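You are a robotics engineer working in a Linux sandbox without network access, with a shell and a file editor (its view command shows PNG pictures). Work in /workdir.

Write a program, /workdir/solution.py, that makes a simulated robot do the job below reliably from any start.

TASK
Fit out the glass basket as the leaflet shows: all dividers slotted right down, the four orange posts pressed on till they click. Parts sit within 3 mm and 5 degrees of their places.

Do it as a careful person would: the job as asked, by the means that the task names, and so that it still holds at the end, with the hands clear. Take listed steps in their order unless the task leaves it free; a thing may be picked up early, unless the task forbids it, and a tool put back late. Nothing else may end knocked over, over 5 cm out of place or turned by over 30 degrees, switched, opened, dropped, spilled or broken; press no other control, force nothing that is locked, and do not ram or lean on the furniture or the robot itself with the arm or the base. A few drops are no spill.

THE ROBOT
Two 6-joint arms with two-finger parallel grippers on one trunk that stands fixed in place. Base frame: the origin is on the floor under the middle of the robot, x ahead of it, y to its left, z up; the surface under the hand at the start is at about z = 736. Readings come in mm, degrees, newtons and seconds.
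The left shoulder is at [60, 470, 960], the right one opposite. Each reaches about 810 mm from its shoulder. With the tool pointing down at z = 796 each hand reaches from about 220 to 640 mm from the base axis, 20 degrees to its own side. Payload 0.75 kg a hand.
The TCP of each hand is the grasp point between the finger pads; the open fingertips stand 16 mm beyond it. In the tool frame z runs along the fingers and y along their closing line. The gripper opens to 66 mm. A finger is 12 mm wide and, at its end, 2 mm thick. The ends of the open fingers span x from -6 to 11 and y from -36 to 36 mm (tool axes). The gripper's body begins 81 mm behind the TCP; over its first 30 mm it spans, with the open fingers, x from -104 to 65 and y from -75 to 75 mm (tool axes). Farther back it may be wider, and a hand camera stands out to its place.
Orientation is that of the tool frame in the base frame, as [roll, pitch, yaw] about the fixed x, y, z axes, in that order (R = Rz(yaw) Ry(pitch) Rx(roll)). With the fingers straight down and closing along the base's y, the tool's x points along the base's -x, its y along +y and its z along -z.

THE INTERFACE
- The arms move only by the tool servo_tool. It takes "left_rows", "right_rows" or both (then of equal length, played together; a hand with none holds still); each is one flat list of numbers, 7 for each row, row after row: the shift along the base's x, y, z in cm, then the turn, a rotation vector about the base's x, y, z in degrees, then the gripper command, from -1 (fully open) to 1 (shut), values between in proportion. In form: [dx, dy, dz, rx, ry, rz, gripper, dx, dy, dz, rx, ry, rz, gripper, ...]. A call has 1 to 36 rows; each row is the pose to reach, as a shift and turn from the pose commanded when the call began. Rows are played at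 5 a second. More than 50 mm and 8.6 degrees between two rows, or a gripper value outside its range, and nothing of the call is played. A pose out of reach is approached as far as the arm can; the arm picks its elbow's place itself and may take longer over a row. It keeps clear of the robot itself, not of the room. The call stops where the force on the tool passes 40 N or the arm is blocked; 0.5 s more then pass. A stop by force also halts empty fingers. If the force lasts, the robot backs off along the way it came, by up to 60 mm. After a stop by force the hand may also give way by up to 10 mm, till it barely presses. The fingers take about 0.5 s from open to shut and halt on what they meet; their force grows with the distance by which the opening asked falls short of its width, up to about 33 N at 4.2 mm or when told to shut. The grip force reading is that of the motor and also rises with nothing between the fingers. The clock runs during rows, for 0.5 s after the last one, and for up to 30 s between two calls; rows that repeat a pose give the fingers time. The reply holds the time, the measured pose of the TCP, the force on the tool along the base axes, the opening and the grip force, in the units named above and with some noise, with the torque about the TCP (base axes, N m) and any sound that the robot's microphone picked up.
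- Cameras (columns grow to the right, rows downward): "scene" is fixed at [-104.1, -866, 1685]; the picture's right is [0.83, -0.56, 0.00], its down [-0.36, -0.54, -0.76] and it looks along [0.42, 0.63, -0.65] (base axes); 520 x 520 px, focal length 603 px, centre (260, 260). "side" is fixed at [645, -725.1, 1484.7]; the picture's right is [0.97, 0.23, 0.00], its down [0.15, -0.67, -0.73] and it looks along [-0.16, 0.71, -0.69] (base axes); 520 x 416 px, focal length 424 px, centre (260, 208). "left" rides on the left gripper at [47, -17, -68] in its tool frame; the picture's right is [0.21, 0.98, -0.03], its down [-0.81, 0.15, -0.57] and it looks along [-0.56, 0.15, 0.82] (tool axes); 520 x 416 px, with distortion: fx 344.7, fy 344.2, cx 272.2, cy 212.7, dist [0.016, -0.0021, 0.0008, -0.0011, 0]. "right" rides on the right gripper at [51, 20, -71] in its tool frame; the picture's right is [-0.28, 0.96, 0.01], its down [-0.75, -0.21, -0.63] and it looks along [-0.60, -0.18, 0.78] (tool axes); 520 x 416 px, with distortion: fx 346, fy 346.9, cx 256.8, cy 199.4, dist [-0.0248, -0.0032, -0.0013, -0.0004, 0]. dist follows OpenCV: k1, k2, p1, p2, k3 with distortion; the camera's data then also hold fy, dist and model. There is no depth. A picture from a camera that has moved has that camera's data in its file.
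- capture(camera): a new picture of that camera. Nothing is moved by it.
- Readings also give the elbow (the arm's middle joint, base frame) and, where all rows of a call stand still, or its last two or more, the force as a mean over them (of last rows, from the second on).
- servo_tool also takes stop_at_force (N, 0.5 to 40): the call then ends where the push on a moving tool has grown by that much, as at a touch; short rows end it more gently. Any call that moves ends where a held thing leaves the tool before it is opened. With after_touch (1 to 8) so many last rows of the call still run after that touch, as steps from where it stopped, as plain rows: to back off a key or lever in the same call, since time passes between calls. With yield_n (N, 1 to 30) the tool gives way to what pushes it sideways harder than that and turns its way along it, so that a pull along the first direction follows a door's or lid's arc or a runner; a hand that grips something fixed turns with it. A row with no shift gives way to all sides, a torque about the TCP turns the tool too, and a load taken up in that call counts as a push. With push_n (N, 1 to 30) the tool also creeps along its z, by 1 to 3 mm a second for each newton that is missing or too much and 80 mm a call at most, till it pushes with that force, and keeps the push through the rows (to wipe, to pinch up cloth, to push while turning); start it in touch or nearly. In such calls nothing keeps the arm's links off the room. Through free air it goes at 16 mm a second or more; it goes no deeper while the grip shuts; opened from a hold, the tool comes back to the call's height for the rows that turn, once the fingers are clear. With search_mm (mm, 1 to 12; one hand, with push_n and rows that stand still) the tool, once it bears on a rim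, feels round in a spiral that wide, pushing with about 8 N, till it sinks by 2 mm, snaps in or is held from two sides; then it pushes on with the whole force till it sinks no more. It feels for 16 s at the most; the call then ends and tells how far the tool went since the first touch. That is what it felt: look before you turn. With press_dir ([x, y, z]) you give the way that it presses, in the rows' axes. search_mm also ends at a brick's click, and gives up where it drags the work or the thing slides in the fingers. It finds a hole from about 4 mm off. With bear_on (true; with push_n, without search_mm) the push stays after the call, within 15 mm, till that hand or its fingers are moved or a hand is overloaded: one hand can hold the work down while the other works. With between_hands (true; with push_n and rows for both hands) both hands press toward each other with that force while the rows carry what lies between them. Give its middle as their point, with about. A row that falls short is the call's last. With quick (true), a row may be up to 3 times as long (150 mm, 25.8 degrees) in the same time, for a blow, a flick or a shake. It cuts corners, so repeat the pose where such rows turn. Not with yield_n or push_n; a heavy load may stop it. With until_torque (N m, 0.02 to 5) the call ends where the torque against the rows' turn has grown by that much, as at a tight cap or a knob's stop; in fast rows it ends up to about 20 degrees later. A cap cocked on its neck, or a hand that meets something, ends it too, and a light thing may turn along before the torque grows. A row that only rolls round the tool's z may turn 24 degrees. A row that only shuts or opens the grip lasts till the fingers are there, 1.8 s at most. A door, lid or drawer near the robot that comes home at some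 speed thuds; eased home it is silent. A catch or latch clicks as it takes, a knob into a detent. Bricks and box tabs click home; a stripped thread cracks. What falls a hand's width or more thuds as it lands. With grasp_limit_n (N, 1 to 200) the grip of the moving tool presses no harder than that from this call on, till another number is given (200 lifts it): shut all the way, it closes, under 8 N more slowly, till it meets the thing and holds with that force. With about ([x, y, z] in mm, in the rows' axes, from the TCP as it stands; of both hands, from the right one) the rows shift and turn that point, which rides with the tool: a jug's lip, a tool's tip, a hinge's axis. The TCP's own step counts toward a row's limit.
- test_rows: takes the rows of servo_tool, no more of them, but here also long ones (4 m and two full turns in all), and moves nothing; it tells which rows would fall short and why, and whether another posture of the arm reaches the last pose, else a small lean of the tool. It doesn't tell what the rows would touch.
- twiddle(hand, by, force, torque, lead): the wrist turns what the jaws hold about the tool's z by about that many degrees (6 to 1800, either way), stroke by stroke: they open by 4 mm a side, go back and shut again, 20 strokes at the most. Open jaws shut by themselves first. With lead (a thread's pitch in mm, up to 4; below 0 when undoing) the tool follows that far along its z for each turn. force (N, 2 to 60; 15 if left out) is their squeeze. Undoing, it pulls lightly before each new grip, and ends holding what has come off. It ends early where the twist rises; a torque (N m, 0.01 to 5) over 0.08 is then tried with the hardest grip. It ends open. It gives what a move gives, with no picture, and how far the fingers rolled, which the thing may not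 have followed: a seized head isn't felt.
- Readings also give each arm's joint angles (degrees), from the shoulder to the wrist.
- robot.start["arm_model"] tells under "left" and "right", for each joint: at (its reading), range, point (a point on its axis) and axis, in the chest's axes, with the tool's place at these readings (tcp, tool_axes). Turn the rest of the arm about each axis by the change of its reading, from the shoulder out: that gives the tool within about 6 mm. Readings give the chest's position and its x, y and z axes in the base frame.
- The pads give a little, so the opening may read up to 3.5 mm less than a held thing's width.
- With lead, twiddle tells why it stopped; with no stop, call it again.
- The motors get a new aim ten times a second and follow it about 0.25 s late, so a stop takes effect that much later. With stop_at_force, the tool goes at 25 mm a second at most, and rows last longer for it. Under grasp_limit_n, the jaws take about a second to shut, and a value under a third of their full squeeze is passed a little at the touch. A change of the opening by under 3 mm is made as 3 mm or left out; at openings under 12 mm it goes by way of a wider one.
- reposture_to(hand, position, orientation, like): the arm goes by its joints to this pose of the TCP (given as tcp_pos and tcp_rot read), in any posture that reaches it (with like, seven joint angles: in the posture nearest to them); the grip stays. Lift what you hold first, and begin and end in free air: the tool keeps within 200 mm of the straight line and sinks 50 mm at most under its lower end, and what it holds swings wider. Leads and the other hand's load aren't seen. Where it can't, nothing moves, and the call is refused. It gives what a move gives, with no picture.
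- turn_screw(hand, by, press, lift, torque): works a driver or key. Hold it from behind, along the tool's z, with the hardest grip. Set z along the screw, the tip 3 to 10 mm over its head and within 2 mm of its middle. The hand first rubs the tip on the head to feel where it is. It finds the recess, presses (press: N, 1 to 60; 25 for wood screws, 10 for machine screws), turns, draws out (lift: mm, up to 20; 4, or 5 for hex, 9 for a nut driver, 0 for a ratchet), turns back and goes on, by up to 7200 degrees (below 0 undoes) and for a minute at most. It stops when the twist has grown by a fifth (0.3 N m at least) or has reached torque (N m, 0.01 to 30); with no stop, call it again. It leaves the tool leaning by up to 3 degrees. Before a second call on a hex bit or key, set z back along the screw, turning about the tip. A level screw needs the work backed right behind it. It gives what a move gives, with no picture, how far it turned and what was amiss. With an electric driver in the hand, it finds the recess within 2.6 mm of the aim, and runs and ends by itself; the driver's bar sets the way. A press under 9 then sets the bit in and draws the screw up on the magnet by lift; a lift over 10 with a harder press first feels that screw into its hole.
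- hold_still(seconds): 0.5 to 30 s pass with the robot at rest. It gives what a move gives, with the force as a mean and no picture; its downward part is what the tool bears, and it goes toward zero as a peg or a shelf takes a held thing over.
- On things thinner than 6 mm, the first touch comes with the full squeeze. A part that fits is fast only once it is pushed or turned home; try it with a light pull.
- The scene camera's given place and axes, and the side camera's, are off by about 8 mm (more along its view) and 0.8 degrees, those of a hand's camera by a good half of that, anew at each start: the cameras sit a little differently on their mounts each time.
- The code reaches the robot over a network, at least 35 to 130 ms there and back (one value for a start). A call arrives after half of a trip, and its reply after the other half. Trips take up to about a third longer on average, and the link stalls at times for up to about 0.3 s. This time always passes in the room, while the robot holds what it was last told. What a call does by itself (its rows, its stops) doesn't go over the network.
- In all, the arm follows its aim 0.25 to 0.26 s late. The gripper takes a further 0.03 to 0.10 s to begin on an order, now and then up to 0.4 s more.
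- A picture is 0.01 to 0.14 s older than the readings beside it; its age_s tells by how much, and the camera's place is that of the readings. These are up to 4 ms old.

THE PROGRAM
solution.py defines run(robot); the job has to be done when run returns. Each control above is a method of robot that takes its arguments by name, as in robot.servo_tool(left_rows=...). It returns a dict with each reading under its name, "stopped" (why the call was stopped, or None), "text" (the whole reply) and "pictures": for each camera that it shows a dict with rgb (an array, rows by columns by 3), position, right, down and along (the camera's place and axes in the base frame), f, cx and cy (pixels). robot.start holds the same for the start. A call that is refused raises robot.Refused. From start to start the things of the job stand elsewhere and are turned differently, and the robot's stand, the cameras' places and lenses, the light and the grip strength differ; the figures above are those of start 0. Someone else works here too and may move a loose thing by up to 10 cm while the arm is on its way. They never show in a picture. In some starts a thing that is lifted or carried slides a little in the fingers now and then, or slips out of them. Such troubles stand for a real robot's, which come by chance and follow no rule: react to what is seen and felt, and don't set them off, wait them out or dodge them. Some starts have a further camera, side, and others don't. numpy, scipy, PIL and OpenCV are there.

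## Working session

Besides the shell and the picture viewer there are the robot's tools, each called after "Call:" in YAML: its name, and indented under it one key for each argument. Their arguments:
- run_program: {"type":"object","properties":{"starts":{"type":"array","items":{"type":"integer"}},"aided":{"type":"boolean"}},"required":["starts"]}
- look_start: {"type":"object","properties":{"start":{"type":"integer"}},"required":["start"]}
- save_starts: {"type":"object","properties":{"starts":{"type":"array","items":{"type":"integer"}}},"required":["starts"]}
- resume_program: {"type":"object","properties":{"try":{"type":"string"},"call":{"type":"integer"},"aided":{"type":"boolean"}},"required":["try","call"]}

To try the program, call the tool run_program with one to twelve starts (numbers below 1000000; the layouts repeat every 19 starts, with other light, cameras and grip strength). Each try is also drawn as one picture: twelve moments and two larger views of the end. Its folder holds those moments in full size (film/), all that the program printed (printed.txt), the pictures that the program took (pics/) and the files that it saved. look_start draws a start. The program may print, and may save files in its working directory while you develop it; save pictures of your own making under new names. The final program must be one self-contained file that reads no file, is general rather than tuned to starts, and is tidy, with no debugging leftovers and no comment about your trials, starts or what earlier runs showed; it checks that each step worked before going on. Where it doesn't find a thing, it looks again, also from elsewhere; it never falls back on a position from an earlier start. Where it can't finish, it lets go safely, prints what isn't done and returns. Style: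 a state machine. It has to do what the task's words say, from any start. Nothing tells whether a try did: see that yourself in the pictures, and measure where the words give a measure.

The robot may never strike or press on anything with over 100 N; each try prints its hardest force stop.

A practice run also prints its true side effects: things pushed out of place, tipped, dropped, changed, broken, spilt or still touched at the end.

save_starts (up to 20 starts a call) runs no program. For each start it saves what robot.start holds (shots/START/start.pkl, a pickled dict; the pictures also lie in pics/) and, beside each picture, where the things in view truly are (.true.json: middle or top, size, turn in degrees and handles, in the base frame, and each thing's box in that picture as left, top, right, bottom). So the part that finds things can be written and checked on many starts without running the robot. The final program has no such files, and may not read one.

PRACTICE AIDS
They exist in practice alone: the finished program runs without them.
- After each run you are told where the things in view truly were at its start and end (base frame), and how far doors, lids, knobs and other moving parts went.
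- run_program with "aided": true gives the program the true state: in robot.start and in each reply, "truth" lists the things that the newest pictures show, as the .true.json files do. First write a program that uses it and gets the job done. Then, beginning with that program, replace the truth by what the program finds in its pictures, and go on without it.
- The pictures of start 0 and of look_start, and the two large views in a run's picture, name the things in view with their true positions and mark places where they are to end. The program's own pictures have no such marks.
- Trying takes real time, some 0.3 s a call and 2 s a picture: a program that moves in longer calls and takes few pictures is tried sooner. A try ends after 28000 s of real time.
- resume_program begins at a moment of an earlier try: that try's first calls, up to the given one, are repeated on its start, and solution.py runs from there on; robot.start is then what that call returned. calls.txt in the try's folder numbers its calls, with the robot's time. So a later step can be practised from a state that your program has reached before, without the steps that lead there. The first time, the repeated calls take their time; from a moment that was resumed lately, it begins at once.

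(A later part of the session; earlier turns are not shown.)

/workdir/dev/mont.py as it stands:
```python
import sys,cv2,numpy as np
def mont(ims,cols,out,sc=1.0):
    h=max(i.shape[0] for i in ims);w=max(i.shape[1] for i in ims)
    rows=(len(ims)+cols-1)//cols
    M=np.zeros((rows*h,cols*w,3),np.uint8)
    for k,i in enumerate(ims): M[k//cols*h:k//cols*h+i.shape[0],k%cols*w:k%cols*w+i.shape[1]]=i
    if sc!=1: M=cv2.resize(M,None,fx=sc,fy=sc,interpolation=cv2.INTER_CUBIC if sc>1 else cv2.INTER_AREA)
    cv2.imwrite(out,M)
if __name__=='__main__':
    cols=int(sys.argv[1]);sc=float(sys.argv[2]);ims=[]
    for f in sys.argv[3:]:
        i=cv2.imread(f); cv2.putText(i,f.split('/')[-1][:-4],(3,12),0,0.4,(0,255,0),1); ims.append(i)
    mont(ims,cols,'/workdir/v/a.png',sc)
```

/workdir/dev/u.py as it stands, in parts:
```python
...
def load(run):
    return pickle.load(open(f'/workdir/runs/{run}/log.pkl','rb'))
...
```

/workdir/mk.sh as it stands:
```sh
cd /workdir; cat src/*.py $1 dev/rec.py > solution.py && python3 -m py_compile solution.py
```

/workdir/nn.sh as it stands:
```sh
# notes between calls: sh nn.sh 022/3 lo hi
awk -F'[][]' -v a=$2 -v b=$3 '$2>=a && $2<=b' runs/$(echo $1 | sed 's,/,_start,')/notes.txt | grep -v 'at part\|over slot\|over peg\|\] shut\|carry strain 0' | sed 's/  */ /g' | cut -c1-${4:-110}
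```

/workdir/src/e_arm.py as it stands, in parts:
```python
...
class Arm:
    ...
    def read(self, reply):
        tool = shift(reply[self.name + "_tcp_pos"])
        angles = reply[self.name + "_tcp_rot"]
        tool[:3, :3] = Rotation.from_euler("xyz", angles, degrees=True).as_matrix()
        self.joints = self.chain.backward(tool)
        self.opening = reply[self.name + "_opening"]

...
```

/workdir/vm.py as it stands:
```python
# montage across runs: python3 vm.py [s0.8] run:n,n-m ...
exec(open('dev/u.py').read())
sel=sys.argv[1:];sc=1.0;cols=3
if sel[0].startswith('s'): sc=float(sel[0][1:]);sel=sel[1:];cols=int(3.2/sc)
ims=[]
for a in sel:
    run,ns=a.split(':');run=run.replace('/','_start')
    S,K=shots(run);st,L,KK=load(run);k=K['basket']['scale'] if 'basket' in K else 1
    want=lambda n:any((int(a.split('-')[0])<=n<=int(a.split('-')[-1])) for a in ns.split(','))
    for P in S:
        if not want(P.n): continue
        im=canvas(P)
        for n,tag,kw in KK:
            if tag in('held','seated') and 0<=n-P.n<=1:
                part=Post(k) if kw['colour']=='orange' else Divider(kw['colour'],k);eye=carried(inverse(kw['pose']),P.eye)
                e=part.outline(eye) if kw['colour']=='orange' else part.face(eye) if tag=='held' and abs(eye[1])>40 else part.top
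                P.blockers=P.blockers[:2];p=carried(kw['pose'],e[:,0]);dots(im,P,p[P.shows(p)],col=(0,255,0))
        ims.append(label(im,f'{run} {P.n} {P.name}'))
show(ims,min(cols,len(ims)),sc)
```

View /workdir/v/a.png

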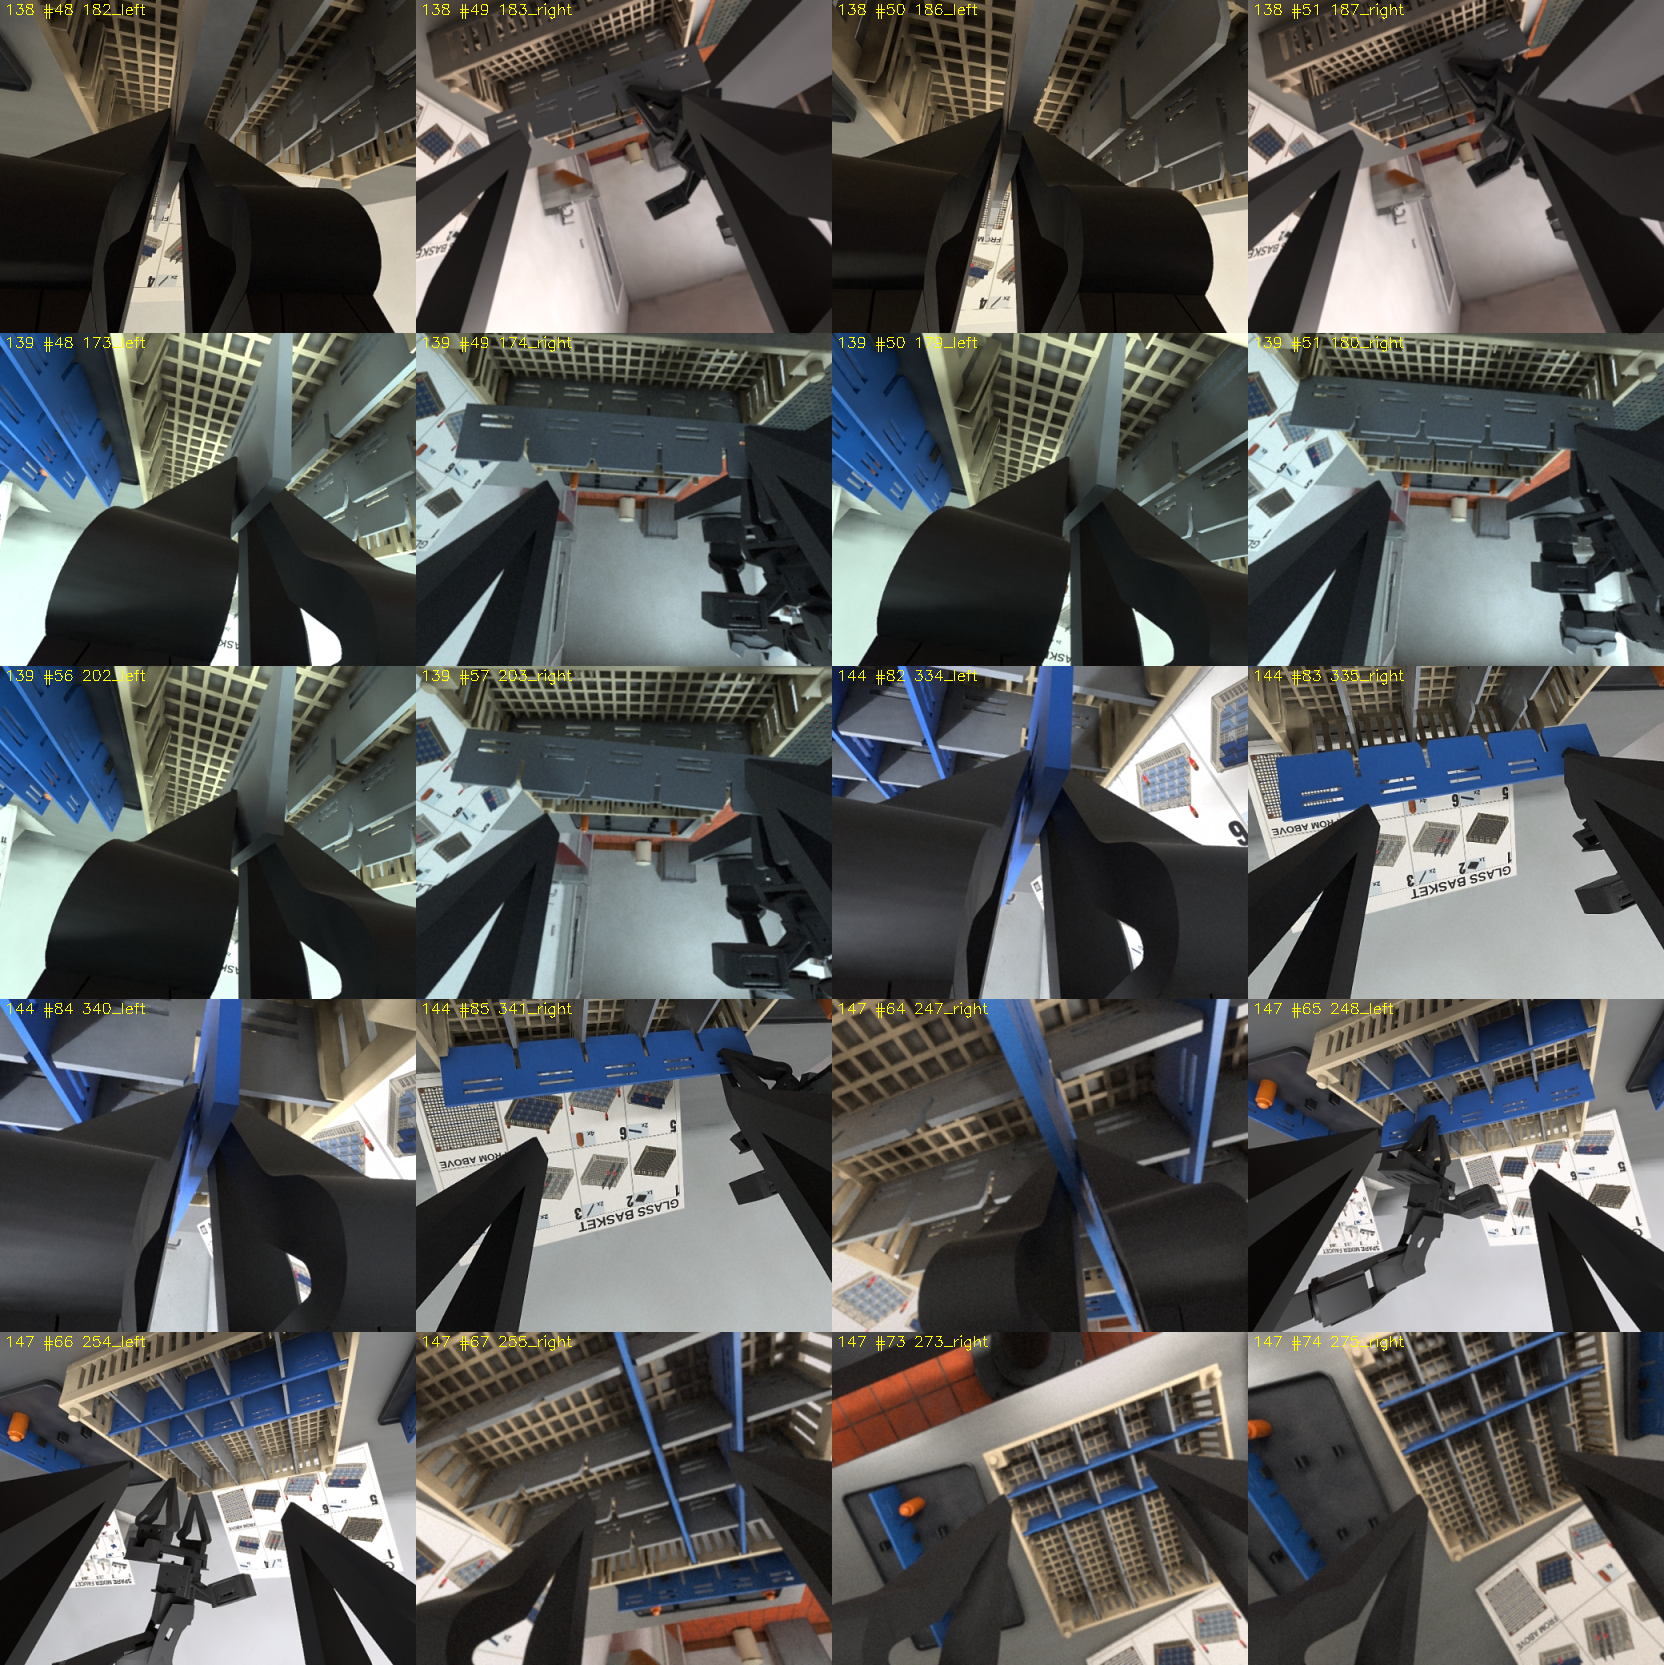

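```bash
cd /workdir && sh mk.sh
```

```text
(no output)
```

Call:
run_program:
  starts: [138,139,144,147,148,149,150,151]

```text
start 138: the program ran to its end; ended at 692 s after 413 calls; force stops 0; side effects: none; picture: runs/027_start138/film.png
truly, at the start (base frame, mm): beige glass basket middle [432.0, 110.0, 783.0], turned -163.0 degrees; grey divider middle [361.0, 484.0, 775.0], turned -159.0 degrees; blue divider middle [486.0, -156.0, 775.0], turned -164.0 degrees; grey divider middle [370.0, 452.0, 775.0], turned -161.0 degrees; blue divider middle [500.0, -204.0, 775.0], turned -164.0 degrees; grey divider middle [387.0, 404.0, 775.0], turned -161.0 degrees; blue divider middle [522.0, -264.0, 775.0], turned -168.0 degrees; grey divider middle [403.0, 357.0, 775.0], turned -161.0 degrees; blue divider middle [528.0, -300.0, 775.0], turned -172.0 degrees; orange stacking post middle [268.0, 389.0, 769.0], turned 39.0 degrees; orange stacking post middle [395.0, -260.0, 769.0], turned 32.0 degrees; orange stacking post middle [488.0, 466.0, 769.0], turned -69.0 degrees; orange stacking post middle [590.0, -204.0, 769.0], turned 41.0 degrees; black drain tray middle [507.0, -228.0, 755.0], turned -74.0 degrees; black drain tray middle [378.0, 428.0, 755.0], turned -71.0 degrees
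truly, at the end (base frame, mm): beige glass basket middle [430.0, 110.0, 783.0], turned -163.0 degrees; grey divider middle [403.0, 199.0, 779.0], turned -163.0 degrees; blue divider middle [400.0, 101.0, 779.0], turned -73.0 degrees; grey divider middle [421.0, 139.0, 779.0], turned -163.0 degrees; blue divider middle [340.0, 83.0, 779.0], turned -73.0 degrees; grey divider middle [439.0, 80.0, 779.0], turned -163.0 degrees; blue divider middle [460.0, 118.0, 779.0], turned -73.0 degrees; grey divider middle [457.0, 20.0, 779.0], turned -163.0 degrees; blue divider middle [520.0, 136.0, 779.0], turned -73.0 degrees; orange stacking post middle [529.0, 297.0, 832.0], turned 130.0 degrees; orange stacking post middle [330.0, -77.0, 832.0], turned -26.0 degrees; orange stacking post middle [617.0, 10.0, 832.0], turned -159.0 degrees; orange stacking post middle [243.0, 209.0, 832.0], turned 90.0 degrees; black drain tray middle [378.0, 429.0, 755.0], turned -71.0 degrees; black drain tray middle [507.0, -227.0, 755.0], turned -74.0 degrees; new white cartridge middle [628.0, -374.0, 780.0], turned -77.0 degrees

start 139: the program ran to its end; ended at 699 s after 407 calls; force stops 0; side effects: none; picture: runs/027_start139/film.png
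truly, at the start (base frame, mm): beige glass basket middle [461.0, 61.0, 774.0], turned 7.0 degrees; grey divider middle [399.0, 539.0, 766.0], turned 12.0 degrees; blue divider middle [465.0, -190.0, 766.0], turned -172.0 degrees; grey divider middle [400.0, 489.0, 766.0], turned -172.0 degrees; blue divider middle [473.0, -245.0, 766.0], turned -172.0 degrees; grey divider middle [406.0, 428.0, 766.0], turned -177.0 degrees; blue divider middle [481.0, -300.0, 766.0], turned -172.0 degrees; grey divider middle [409.0, 372.0, 766.0], turned -177.0 degrees; blue divider middle [489.0, -356.0, 766.0], turned -172.0 degrees; orange stacking post middle [275.0, 448.0, 759.0], turned 147.0 degrees; orange stacking post middle [349.0, -292.0, 759.0], turned -76.0 degrees; orange stacking post middle [542.0, 470.0, 759.0], turned -63.0 degrees; orange stacking post middle [605.0, -254.0, 759.0], turned 156.0 degrees; black drain tray middle [477.0, -273.0, 743.0], turned -82.0 degrees; black drain tray middle [404.0, 456.0, 743.0], turned -87.0 degrees
truly, at the end (base frame, mm): beige glass basket middle [458.0, 61.0, 774.0], turned 7.0 degrees; grey divider middle [446.0, 163.0, 770.0], turned 7.0 degrees; blue divider middle [493.0, 65.0, 770.0], turned -83.0 degrees; grey divider middle [454.0, 95.0, 770.0], turned -173.0 degrees; blue divider middle [424.0, 57.0, 770.0], turned -83.0 degrees; grey divider middle [462.0, 26.0, 770.0], turned -173.0 degrees; blue divider middle [355.0, 48.0, 770.0], turned -83.0 degrees; grey divider middle [471.0, -43.0, 770.0], turned -173.0 degrees; blue divider middle [561.0, 73.0, 770.0], turned -83.0 degrees; orange stacking post middle [273.0, 206.0, 829.0], turned -135.0 degrees; orange stacking post middle [313.0, -124.0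, 829.0], turned -24.0 degrees; orange stacking post middle [603.0, 245.0, 829.0], turned -131.0 degrees; orange stacking post middle [643.0, -85.0, 829.0], turned -152.0 degrees; black drain tray middle [404.0, 456.0, 743.0], turned -87.0 degrees; black drain tray middle [477.0, -273.0, 743.0], turned -82.0 degrees; new white cartridge middle [588.0, -418.0, 767.0], turned -83.0 degrees

start 144: the program ran to its end; ended at 687 s after 388 calls; force stops 0; side effects: none; picture: runs/027_start144/film.png
truly, at the start (base frame, mm): beige glass basket middle [500.0, 9.0, 774.0], turned -79.0 degrees; grey divider middle [403.0, 425.0, 766.0], turned -171.0 degrees; blue divider middle [480.0, -296.0, 766.0], turned -171.0 degrees; grey divider middle [406.0, 386.0, 766.0], turned -176.0 degrees; blue divider middle [481.0, -333.0, 766.0], turned -171.0 degrees; grey divider middle [419.0, 319.0, 766.0], turned -171.0 degrees; blue divider middle [498.0, -402.0, 766.0], turned -171.0 degrees; grey divider middle [427.0, 266.0, 766.0], turned -171.0 degrees; blue divider middle [506.0, -455.0, 766.0], turned 1.0 degrees; orange stacking post middle [303.0, 336.0, 760.0], turned 72.0 degrees; orange stacking post middle [384.0, -391.0, 760.0], turned 169.0 degrees; orange stacking post middle [538.0, 364.0, 760.0], turned -109.0 degrees; orange stacking post middle [632.0, -335.0, 760.0], turned 78.0 degrees; black drain tray middle [415.0, 346.0, 744.0], turned -81.0 degrees; black drain tray middle [493.0, -375.0, 744.0], turned -81.0 degrees
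truly, at the end (base frame, mm): beige glass basket middle [500.0, 9.0, 774.0], turned -79.0 degrees; grey divider middle [480.0, 107.0, 770.0], turned -169.0 degrees; blue divider middle [480.0, -296.0, 766.0], turned -171.0 degrees; grey divider middle [493.0, 41.0, 770.0], turned -169.0 degrees; blue divider middle [481.0, -333.0, 766.0], turned -171.0 degrees; grey divider middle [501.0, -23.0, 801.0], turned 11.0 degrees; blue divider middle [498.0, -402.0, 766.0], turned -171.0 degrees; grey divider middle [507.0, -30.0, 770.0], turned -171.0 degrees; blue divider middle [506.0, -455.0, 766.0], turned 1.0 degrees; orange stacking post middle [303.0, 337.0, 760.0], turned 72.0 degrees; orange stacking post middle [384.0, -391.0, 760.0], turned 169.0 degrees; orange stacking post middle [538.0, 364.0, 760.0], turned -109.0 degrees; orange stacking post middle [632.0, -335.0, 760.0], turned 78.0 degrees; black drain tray middle [415.0, 346.0, 744.0], turned -82.0 degrees; black drain tray middle [493.0, -375.0, 744.0], turned -81.0 degrees; new white cartridge middle [615.0, -511.0, 769.0], turned -82.0 degrees
checking: the part is not home
choosing: a part is missing
picking: the part is no longer where it was
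searching: min() iterable argument is empty
slotting: the part cannot be put in the way it is held
slotting: the part has not entered its seat
slotting: the part has not entered its seat
Not done: grey divider 3 from the left
Not done: grey divider 4 from the left
Not done: blue divider 1 from the front
Not done: blue divider 2 from the front
Not done: blue divider 3 from the front
Not done: blue divider 4 from the front
Not done: far left post
Not done: far right post
Not done: near left post
Not done: near right post

start 147: the program ran to its end; ended at 633 s after 401 calls; force stops 0; side effects: none; picture: runs/027_start147/film.png
truly, at the start (base frame, mm): beige glass basket middle [485.0, 3.0, 773.0], turned -91.0 degrees; grey divider middle [480.0, -265.0, 765.0], turned 174.0 degrees; blue divider middle [471.0, 448.0, 765.0], turned 175.0 degrees; grey divider middle [466.0, 397.0, 765.0], turned 175.0 degrees; blue divider middle [457.0, 294.0, 765.0], turned 175.0 degrees; grey divider middle [462.0, 346.0, 765.0], turned 175.0 degrees; blue divider middle [469.0, -353.0, 765.0], turned 174.0 degrees; grey divider middle [475.0, -302.0, 765.0], turned 173.0 degrees; blue divider middle [467.0, -421.0, 765.0], turned 178.0 degrees; orange stacking post middle [345.0, 382.0, 759.0], turned -163.0 degrees; orange stacking post middle [354.0, -314.0, 759.0], turned 131.0 degrees; orange stacking post middle [565.0, 362.0, 759.0], turned -19.0 degrees; orange stacking post middle [591.0, -341.0, 759.0], turned 154.0 degrees; black drain tray middle [464.0, 371.0, 744.0], turned -95.0 degrees; black drain tray middle [472.0, -328.0, 744.0], turned -96.0 degrees
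truly, at the end (base frame, mm): beige glass basket middle [483.0, 2.0, 773.0], turned -91.0 degrees; grey divider middle [483.0, -31.0, 769.0], turned 179.0 degrees; blue divider middle [452.0, 2.0, 769.0], turned 89.0 degrees; grey divider middle [485.0, 97.0, 769.0], turned 179.0 degrees; blue divider middle [579.0, -1.0, 769.0], turned 89.0 degrees; grey divider middle [484.0, 33.0, 769.0], turned 179.0 degrees; blue divider middle [515.0, 1.0, 769.0], turned -91.0 degrees; grey divider middle [482.0, -95.0, 769.0], turned 179.0 degrees; blue divider middle [387.0, 3.0, 769.0], turned -91.0 degrees; orange stacking post middle [332.0, 158.0, 823.0], turned 131.0 degrees; orange stacking post middle [327.0, -149.0, 823.0], turned 180.0 degrees; orange stacking post middle [639.0, 153.0, 823.0], turned -81.0 degrees; orange stacking post middle [634.0, -155.0, 823.0], turned -163.0 degrees; black drain tray middle [464.0, 371.0, 744.0], turned -95.0 degrees; black drain tray middle [472.0, -328.0, 744.0], turned -96.0 degrees; new white cartridge middle [554.0, -522.0, 769.0], turned -90.0 degrees

start 148: the program ran to its end; ended at 775 s after 454 calls; force stops 0; side effects: none; picture: runs/027_start148/film.png
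truly, at the start (base frame, mm): beige glass basket middle [477.0, 148.0, 780.0], turned -80.0 degrees; grey divider middle [371.0, 530.0, 772.0], turned -178.0 degrees; blue divider middle [512.0, -128.0, 772.0], turned -164.0 degrees; grey divider middle [380.0, 478.0, 772.0], turned -169.0 degrees; blue divider middle [535.0, -196.0, 772.0], turned -166.0 degrees; grey divider middle [390.0, 425.0, 772.0], turned -169.0 degrees; blue divider middle [548.0, -248.0, 772.0], turned -166.0 degrees; grey divider middle [401.0, 359.0, 772.0], turned -169.0 degrees; blue divider middle [564.0, -316.0, 772.0], turned -170.0 degrees; orange stacking post middle [263.0, 429.0, 766.0], turned 106.0 degrees; orange stacking post middle [421.0, -253.0, 766.0], turned 144.0 degrees; orange stacking post middle [493.0, 470.0, 766.0], turned -28.0 degrees; orange stacking post middle [662.0, -191.0, 766.0], turned 34.0 degrees; black drain tray middle [385.0, 451.0, 750.0], turned -79.0 degrees; black drain tray middle [541.0, -222.0, 750.0], turned -76.0 degrees; leaflet middle [813.0, 318.0, 862.0], turned -86.0 degrees
truly, at the end (base frame, mm): beige glass basket middle [476.0, 146.0, 780.0], turned -80.0 degrees; grey divider middle [458.0, 244.0, 776.0], turned -170.0 degrees; blue divider middle [377.0, 128.0, 776.0], turned -80.0 degrees; grey divider middle [470.0, 179.0, 776.0], turned -170.0 degrees; blue divider middle [444.0, 139.0, 776.0], turned -80.0 degrees; grey divider middle [482.0, 113.0, 776.0], turned -170.0 degrees; blue divider middle [509.0, 151.0, 776.0], turned -80.0 degrees; grey divider middle [494.0, 48.0, 776.0], turned -170.0 degrees; blue divider middle [574.0, 164.0, 776.0], turned -80.0 degrees; orange stacking post middle [290.0, 275.0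, 832.0], turned -138.0 degrees; orange stacking post middle [347.0, -40.0, 832.0], turned -144.0 degrees; orange stacking post middle [604.0, 332.0, 832.0], turned -21.0 degrees; orange stacking post middle [662.0, 18.0, 832.0], turned 75.0 degrees; black drain tray middle [385.0, 451.0, 750.0], turned -80.0 degrees; black drain tray middle [541.0, -222.0, 750.0], turned -76.0 degrees; new white cartridge middle [687.0, -347.0, 775.0], turned -77.0 degrees

start 149: the program ran to its end; ended at 616 s after 376 calls; force stops 0; side effects: none; picture: runs/027_start149/film.png
truly, at the start (base frame, mm): beige glass basket middle [523.0, -12.0, 789.0], turned -82.0 degrees; grey divider middle [520.0, -337.0, 781.0], turned 17.0 degrees; blue divider middle [380.0, 391.0, 781.0], turned -171.0 degrees; grey divider middle [388.0, 338.0, 781.0], turned -171.0 degrees; blue divider middle [501.0, -273.0, 781.0], turned 19.0 degrees; grey divider middle [397.0, 286.0, 781.0], turned -171.0 degrees; blue divider middle [535.0, -388.0, 781.0], turned -163.0 degrees; grey divider middle [551.0, -439.0, 781.0], turned -163.0 degrees; blue divider middle [406.0, 246.0, 781.0], turned -172.0 degrees; orange stacking post middle [282.0, 293.0, 775.0], turned -70.0 degrees; orange stacking post middle [385.0, -406.0, 775.0], turned 136.0 degrees; orange stacking post middle [514.0, 332.0, 775.0], turned -32.0 degrees; orange stacking post middle [645.0, -326.0, 775.0], turned 53.0 degrees; black drain tray middle [393.0, 312.0, 759.0], turned -81.0 degrees; black drain tray middle [527.0, -362.0, 759.0], turned -73.0 degrees
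truly, at the end (base frame, mm): beige glass basket middle [522.0, -13.0, 789.0], turned -82.0 degrees; grey divider middle [526.0, -46.0, 785.0], turned 8.0 degrees; blue divider middle [555.0, -9.0, 785.0], turned 98.0 degrees; grey divider middle [518.0, 19.0, 785.0], turned -172.0 degrees; blue divider middle [424.0, -26.0, 785.0], turned 98.0 degrees; grey divider middle [509.0, 85.0, 785.0], turned -172.0 degrees; blue divider middle [489.0, -17.0, 785.0], turned -82.0 degrees; grey divider middle [536.0, -111.0, 785.0], turned -172.0 degrees; blue divider middle [620.0, -1.0, 785.0], turned 98.0 degrees; orange stacking post middle [343.0, 123.0, 841.0], turned 14.0 degrees; orange stacking post middle [386.0, -191.0, 841.0], turned -112.0 degrees; orange stacking post middle [657.0, 165.0, 841.0], turned 11.0 degrees; orange stacking post middle [700.0, -149.0, 841.0], turned 32.0 degrees; black drain tray middle [392.0, 312.0, 759.0], turned -81.0 degrees; black drain tray middle [527.0, -362.0, 759.0], turned -73.0 degrees; new white cartridge middle [657.0, -501.0, 784.0], turned -77.0 degrees

start 150: the program ran to its end; ended at 644 s after 378 calls; force stops 0; side effects: none; picture: runs/027_start150/film.png
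truly, at the start (base frame, mm): beige glass basket middle [452.0, -24.0, 785.0], turned -85.0 degrees; grey divider middle [459.0, 433.0, 777.0], turned -171.0 degrees; blue divider middle [486.0, -285.0, 777.0], turned -167.0 degrees; grey divider middle [465.0, 408.0, 777.0], turned -171.0 degrees; blue divider middle [492.0, -336.0, 777.0], turned -171.0 degrees; grey divider middle [472.0, 344.0, 777.0], turned -171.0 degrees; blue divider middle [506.0, -399.0, 777.0], turned -171.0 degrees; grey divider middle [480.0, 293.0, 777.0], turned 19.0 degrees; blue divider middle [514.0, -449.0, 777.0], turned -171.0 degrees; orange stacking post middle [346.0, 358.0, 771.0], turned 27.0 degrees; orange stacking post middle [386.0, -391.0, 771.0], turned -25.0 degrees; orange stacking post middle [584.0, 387.0, 771.0], turned 95.0 degrees; orange stacking post middle [618.0, -356.0, 771.0], turned -148.0 degrees; black drain tray middle [468.0, 369.0, 756.0], turned -81.0 degrees; black drain tray middle [502.0, -374.0, 756.0], turned -81.0 degrees
truly, at the end (base frame, mm): beige glass basket middle [451.0, -22.0, 785.0], turned -85.0 degrees; grey divider middle [443.0, 72.0, 781.0], turned -175.0 degrees; blue divider middle [545.0, -13.0, 781.0], turned -85.0 degrees; grey divider middle [448.0, 9.0, 781.0], turned -175.0 degrees; blue divider middle [357.0, -30.0, 781.0], turned -85.0 degrees; grey divider middle [454.0, -53.0, 781.0], turned -175.0 degrees; blue divider middle [420.0, -25.0, 781.0], turned -85.0 degrees; grey divider middle [459.0, -116.0, 781.0], turned -175.0 degrees; blue divider middle [483.0, -20.0, 781.0], turned -85.0 degrees; orange stacking post middle [287.0, 116.0, 834.0], turned 15.0 degrees; orange stacking post middle [313.0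, -186.0, 834.0], turned -95.0 degrees; orange stacking post middle [614.0, -160.0, 834.0], turned -157.0 degrees; black drain tray middle [468.0, 369.0, 756.0], turned -81.0 degrees; black drain tray middle [502.0, -374.0, 756.0], turned -81.0 degrees; new white cartridge middle [599.0, -511.0, 782.0], turned -86.0 degrees; red cross handle middle [629.0, -633.0, 840.0], turned -86.0 degrees

start 151: the program ran to its end; ended at 675 s after 403 calls; force stops 0; side effects: none; picture: runs/027_start151/film.png
truly, at the start (base frame, mm): beige glass basket middle [451.0, -9.0, 777.0], turned -171.0 degrees; grey divider middle [458.0, 408.0, 769.0], turned 14.0 degrees; blue divider middle [526.0, -264.0, 769.0], turned -169.0 degrees; grey divider middle [464.0, 371.0, 769.0], turned -172.0 degrees; blue divider middle [536.0, -318.0, 769.0], turned -169.0 degrees; grey divider middle [468.0, 297.0, 769.0], turned -175.0 degrees; blue divider middle [547.0, -373.0, 769.0], turned -169.0 degrees; grey divider middle [477.0, 229.0, 769.0], turned -173.0 degrees; blue divider middle [557.0, -428.0, 769.0], turned -169.0 degrees; orange stacking post middle [327.0, 315.0, 762.0], turned -1.0 degrees; orange stacking post middle [415.0, -370.0, 762.0], turned -93.0 degrees; orange stacking post middle [576.0, 334.0, 762.0], turned -162.0 degrees; orange stacking post middle [680.0, -321.0, 762.0], turned -61.0 degrees; black drain tray middle [466.0, 325.0, 746.0], turned -85.0 degrees; black drain tray middle [542.0, -346.0, 746.0], turned -79.0 degrees
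truly, at the end (base frame, mm): beige glass basket middle [449.0, -10.0, 777.0], turned -171.0 degrees; grey divider middle [434.0, 93.0, 773.0], turned 9.0 degrees; blue divider middle [484.0, -4.0, 773.0], turned -81.0 degrees; grey divider middle [444.0, 25.0, 773.0], turned -171.0 degrees; blue divider middle [347.0, -25.0, 773.0], turned -81.0 degrees; grey divider middle [455.0, -44.0, 773.0], turned -171.0 degrees; blue divider middle [416.0, -14.0, 773.0], turned -81.0 degrees; grey divider middle [465.0, -112.0, 773.0], turned 9.0 degrees; blue divider middle [552.0, 6.0, 773.0], turned -81.0 degrees; orange stacking post middle [259.0, 129.0, 832.0], turned -37.0 degrees; orange stacking post middle [310.0, -199.0, 832.0], turned 50.0 degrees; orange stacking post middle [588.0, 180.0, 832.0], turned 133.0 degrees; orange stacking post middle [639.0, -148.0, 832.0], turned -95.0 degrees; black drain tray middle [466.0, 325.0, 746.0], turned -85.0 degrees; black drain tray middle [542.0, -346.0, 746.0], turned -79.0 degrees; new white cartridge middle [652.0, -488.0, 770.0], turned -82.0 degrees
```

```bash
cd /workdir && sh nn.sh 027/144 95 400 | grep -v "divider blue\|\] post \|is_at" | cut -c1-170 | head -90
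```

```text
[96] in fingers 0.65 5 [-0.06 3.43 -0.02 2.17 -0.27 -4.15]
[96] basket [-0.25 -0.47 -0.4 ]
[100] in fingers 0.50 5 [ 0.01 -0.17 -0.01 -0.33 -0.16 -0.55]
[100] basket [ 0.07 -0.36 -0.12]
[100] entry [0.12 1.4 ] -12.85 -12.07
[101] down [ 0.21 -0.11 0.21 0.04 -0.57 -1.13] [-0.1, 1.2, 4.3]
[106] basket [0.18 0.88 0.52]
[106] seated 0.83 -1.06 [-0.05 -1.12 -0.42 -1.06]
[106] ==== grey divider 3 from the left
[106] plan 2.52 left [-128.63 0. -12. ] 35.00 [426.25 263.44 796.63]
[110] divider followed 0.90 [ 0. 0. 0.01 -0.02 0.1 0. ] 1
[121] in fingers 0.36 5 [-0.05 0.49 0.06 0.12 -0.18 -1.28]
[121] basket [-0.09 -0.14 -0.16]
[124] settle 2 [-0.09 0.13 -6.34]
[125] settle 3 [ 1.76 -3.15 3.96]
[133] in fingers 0.44 5 [-0.25 -0.04 -0.04 0.01 -0.35 -0.17]
[133] basket [ 0.06 -0.41 -0.1 ]
[133] entry [0.66 4.15] -11.29 -10.35
[134] down [ 0.02 -0.03 -0.54 0.35 -1.76 -0.38] [-4.8, 12.7, 3.3]
[139] basket [0.08 0.29 0.22]
[139] seated 0.56 37.75 [ 0.28 37.01 -1.36 37.75]
[139] TROUBLE checking the part is not home 
[160] basket [-0.14 0.34 -0.17]
[169] divider grey 1.03 [418.37 315.89 796.79] 8.35 1.00 0.92
[178] found ['grey', 'orange', 'orange', 'blue', 'blue', 'blue', 'blue', 'orange', 'orange']
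[178] seated 0.51 14.17 [-1.15 -0.91 -2.66 14.17]
[178] fallen 0.29 [ 775.69 -183.73 36.29] [-0.17 0.77 0.61] -176.12
[178] TROUBLE choosing a part is missing 
[198] basket [ 0. -0.11 0.02]
[207] divider grey 1.03 [418.37 315.91 796.57] 8.33 1.00 0.90
[216] found ['grey', 'orange', 'orange', 'blue', 'blue', 'blue', 'blue', 'orange', 'orange']
[216] seated 0.51 24.55 [-0.89 -1.38 -0.52 24.55]
[216] fallen 0.41 [340.85 11.5 79.74] [0.29 0.23 0.93] 46.62
[219] fallen followed 0.18 [-0.09 -0.04 -0.11 0.16 -1.09 0.28]
[219] TROUBLE picking the part is no longer where it was 
[239] basket [ 0.02 0.11 -0.13]
[248] divider grey 1.03 [418.88 315.9 796.53] 8.31 1.00 0.90
[257] found ['grey', 'orange', 'orange', 'blue', 'blue', 'blue', 'blue', 'orange', 'orange']
[257] seated 0.50 11.90 [-1.04 -0.66 -2.88 11.9 ]
[257] fallen 0.43 [809. 16.41 122.84] [ 0.47 -0.11 -0.88] 30.86
[257] TROUBLE searching min() iterable argument is empty Traceback (most recent call last):
[277] basket [-0.01 0.03 0.14]
[286] divider grey 1.02 [418.85 316.09 796.45] 8.37 1.00 0.93
[295] found ['grey', 'orange', 'orange', 'blue', 'blue', 'blue', 'blue', 'orange', 'orange']
[295] seated 0.54 21.72 [-1.26 -1.38 -2.97 21.72]
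[295] fallen 0.33 [498.01 -21.65 39.67] [0. 0.42 0.91] -81.45
[295] ==== grey divider 3 from the left
[295] plan 2.81 left [-128.63 0. -12. ] 35.00 [418.85 316.09 796.45]
[299] divider followed 0.91 [-0. -0. -0.02 -0.04 0.24 0. ] 1
[303] settle 1 [-2.27 2.41 -1.52]
[312] in fingers 0.58 5 [-0.08 0.5 -0.01 6.77 -0.13 -0.67]
[312] basket [-0.03 -0.38 -0.1 ]
[312] TROUBLE slotting the part cannot be put in the way it is held 
[325] basket [ 0.06 0.12 -0.11]
[325] meet [400. 0. 962.64] 0.02 [ 65.06 -0. -15.86] -15.00 71.28 0 0
[330] in fingers 0.45 5 [-0.21 0.2 -0.18 -5.4 -0.28 -0.85]
[344] in fingers 0.77 1 [ 0.01 -0.93 -0.03 1.06 -0.05 1.6 ]
[344] basket [-0.05 0.16 0.43]
[350] in fingers 0.78 1 [ 0.09 -1.25 0. -0.79 0.01 -1.21]
[350] basket [ 0.01 0.09 -0.26]
[350] entry [0.67 1.44] -5.30 0.72
[350] TROUBLE slotting the part has not entered its seat 
[363] basket [ 0.01 -0.06 0.06]
[369] in fingers 0.81 1 [-0.08 -0.11 0.02 -0.19 -0.19 -0.34]
[369] basket [-0.01 -0.08 -0.07]
[376] in fingers 0.81 5 [ 0.02 -1.46 -0.11 -0.31 -0.15 -1.57]
[376] basket [0.01 0.47 0.08]
[376] entry [0.19 3.9 ] -6.62 -0.79
[376] TROUBLE slotting the part has not entered its seat 
[388] real 759.21 cpu 109.49
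```

```bash
cd /workdir && python3 vm.py s0.8 027/144:120-121,132-133,138-139,143-160; python3 - <<'EOF'
exec(open('dev/u.py').read())
st,L,K=load('027_start144')
np.set_printoptions(precision=1,suppress=True,linewidth=200)
for n in range(121,137):
    name,kw,d=L[n]
    if name=='servo_tool' and 'left_rows' in kw:
        r=np.array(kw['left_rows']).reshape(-1,7)
        print(n+1,len(r),r[-1,:3]*10,r[-1,3:6],d['left_tcp_pos'],d['left_tcp_rot'],d['left_force'],d['left_joint angles'])
EOF
```

```text
122 2 [ -0.6   0.9 -11.1] [-0.1  2.3 -0.6] [382.2, -43.6, 867.2] [178.9, 29.6, -170.6] [-1.7, 4.8, 1.0] [67.1, 55.8, 0.0, 41.5, -29.6, 78.1, 81.8]
123 1 [ 1.4 -4.5 16.4] [-2.1 -0.7  0.5] [381.9, -44.1, 866.4] [179.3, 29.4, -169.9] [3.7, -8.0, -1.1] [67.0, 55.9, 0.0, 41.4, -29.4, 78.0, 82.3]
124 1 [ 0.2 -1.  16.9] [-0.9 -0.7 -0.5] [382.2, -44.6, 875.1] [-179.9, 29.6, -169.6] [5.2, -14.5, -0.7] [67.1, 54.9, 0.0, 41.7, -29.5, 77.9, 82.3]
125 1 [ -2.1   5.  -35.9] [ 3.2  1.2 -0.4] [380.2, -41.3, 864.8] [178.8, 29.5, -170.8] [2.1, -4.1, 1.8] [67.2, 54.9, 0.0, 43.7, -29.7, 76.9, 82.4]
126 1 [ 1.8 -3.3  7.3] [-1.1 -0.1  0.4] [381.4, -43.6, 869.3] [179.3, 29.7, -170.6] [-5.2, 12.5, -1.6] [67.1, 55.2, 0.0, 42.4, -29.7, 77.5, 82.0]
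127 1 [ 0.4 -0.3 -0.3] [-0.3  0.1  0.6] [380.7, -44.3, 869.6] [179.6, 29.3, -169.9] [-2.6, 6.5, -0.1] [67.1, 55.4, 0.0, 41.8, -29.3, 77.9, 82.3]
128 1 [ 1.9 -0.6 -0. ] [ 0.2 -0.4 -0.6] [383.1, -45.8, 870.1] [-179.7, 29.6, -169.7] [0.5, -1.3, 1.3] [67.0, 55.4, 0.0, 41.8, -29.5, 77.2, 82.4]
129 1 [-2.7  1.2 -1.1] [ 0.8  0.2 -0.1] [382.3, -43.4, 868.3] [178.8, 29.6, -170.3] [-5.0, 14.0, -1.4] [67.1, 56.1, 0.0, 40.8, -29.6, 78.7, 81.8]
130 1 [-0.  -3.1 19.7] [-2.2 -0.6 -0.2] [382.0, -44.8, 868.2] [179.1, 29.4, -170.5] [2.1, -6.3, -1.9] [67.1, 56.1, 0.0, 40.7, -29.3, 78.4, 81.6]
131 8 [ -0.9   3.5 -57.2] [ 2.8 -2.1  0.5] [382.6, -45.7, 837.4] [179.5, 32.1, -170.3] [0.3, -2.7, 2.5] [67.8, 57.5, 0.0, 44.8, -32.9, 73.5, 86.1]
134 9 [  0.3  -4.3 -46.3] [-0.5 -0.2  0.3] [381.3, -46.0, 787.0] [178.8, 32.4, -170.4] [-4.8, 12.7, 3.3] [68.1, 62.5, 0.0, 44.9, -34.2, 69.9, 89.3]
135 3 [0. 0. 0.] [0. 0. 0.] [382.6, -48.3, 787.3] [179.8, 32.7, -169.8] [-1.1, 3.5, 0.6] [68.1, 62.5, 0.0, 44.9, -34.4, 69.2, 89.9]
136 7 [  3.6  -1.8 126.6] [-2.8 -1.1 -0.8] [383.4, -47.8, 886.3] [179.9, 33.0, -170.2] [-1.2, 3.2, -3.5] [68.0, 55.1, 0.0, 40.4, -32.8, 78.8, 82.7]
137 3 [0. 0. 0.] [0. 0. 0.] [383.2, -48.6, 887.3] [179.9, 32.8, -170.5] [-0.3, -0.8, -3.5] [68.0, 55.1, 0.0, 40.2, -32.6, 78.9, 82.3]
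```

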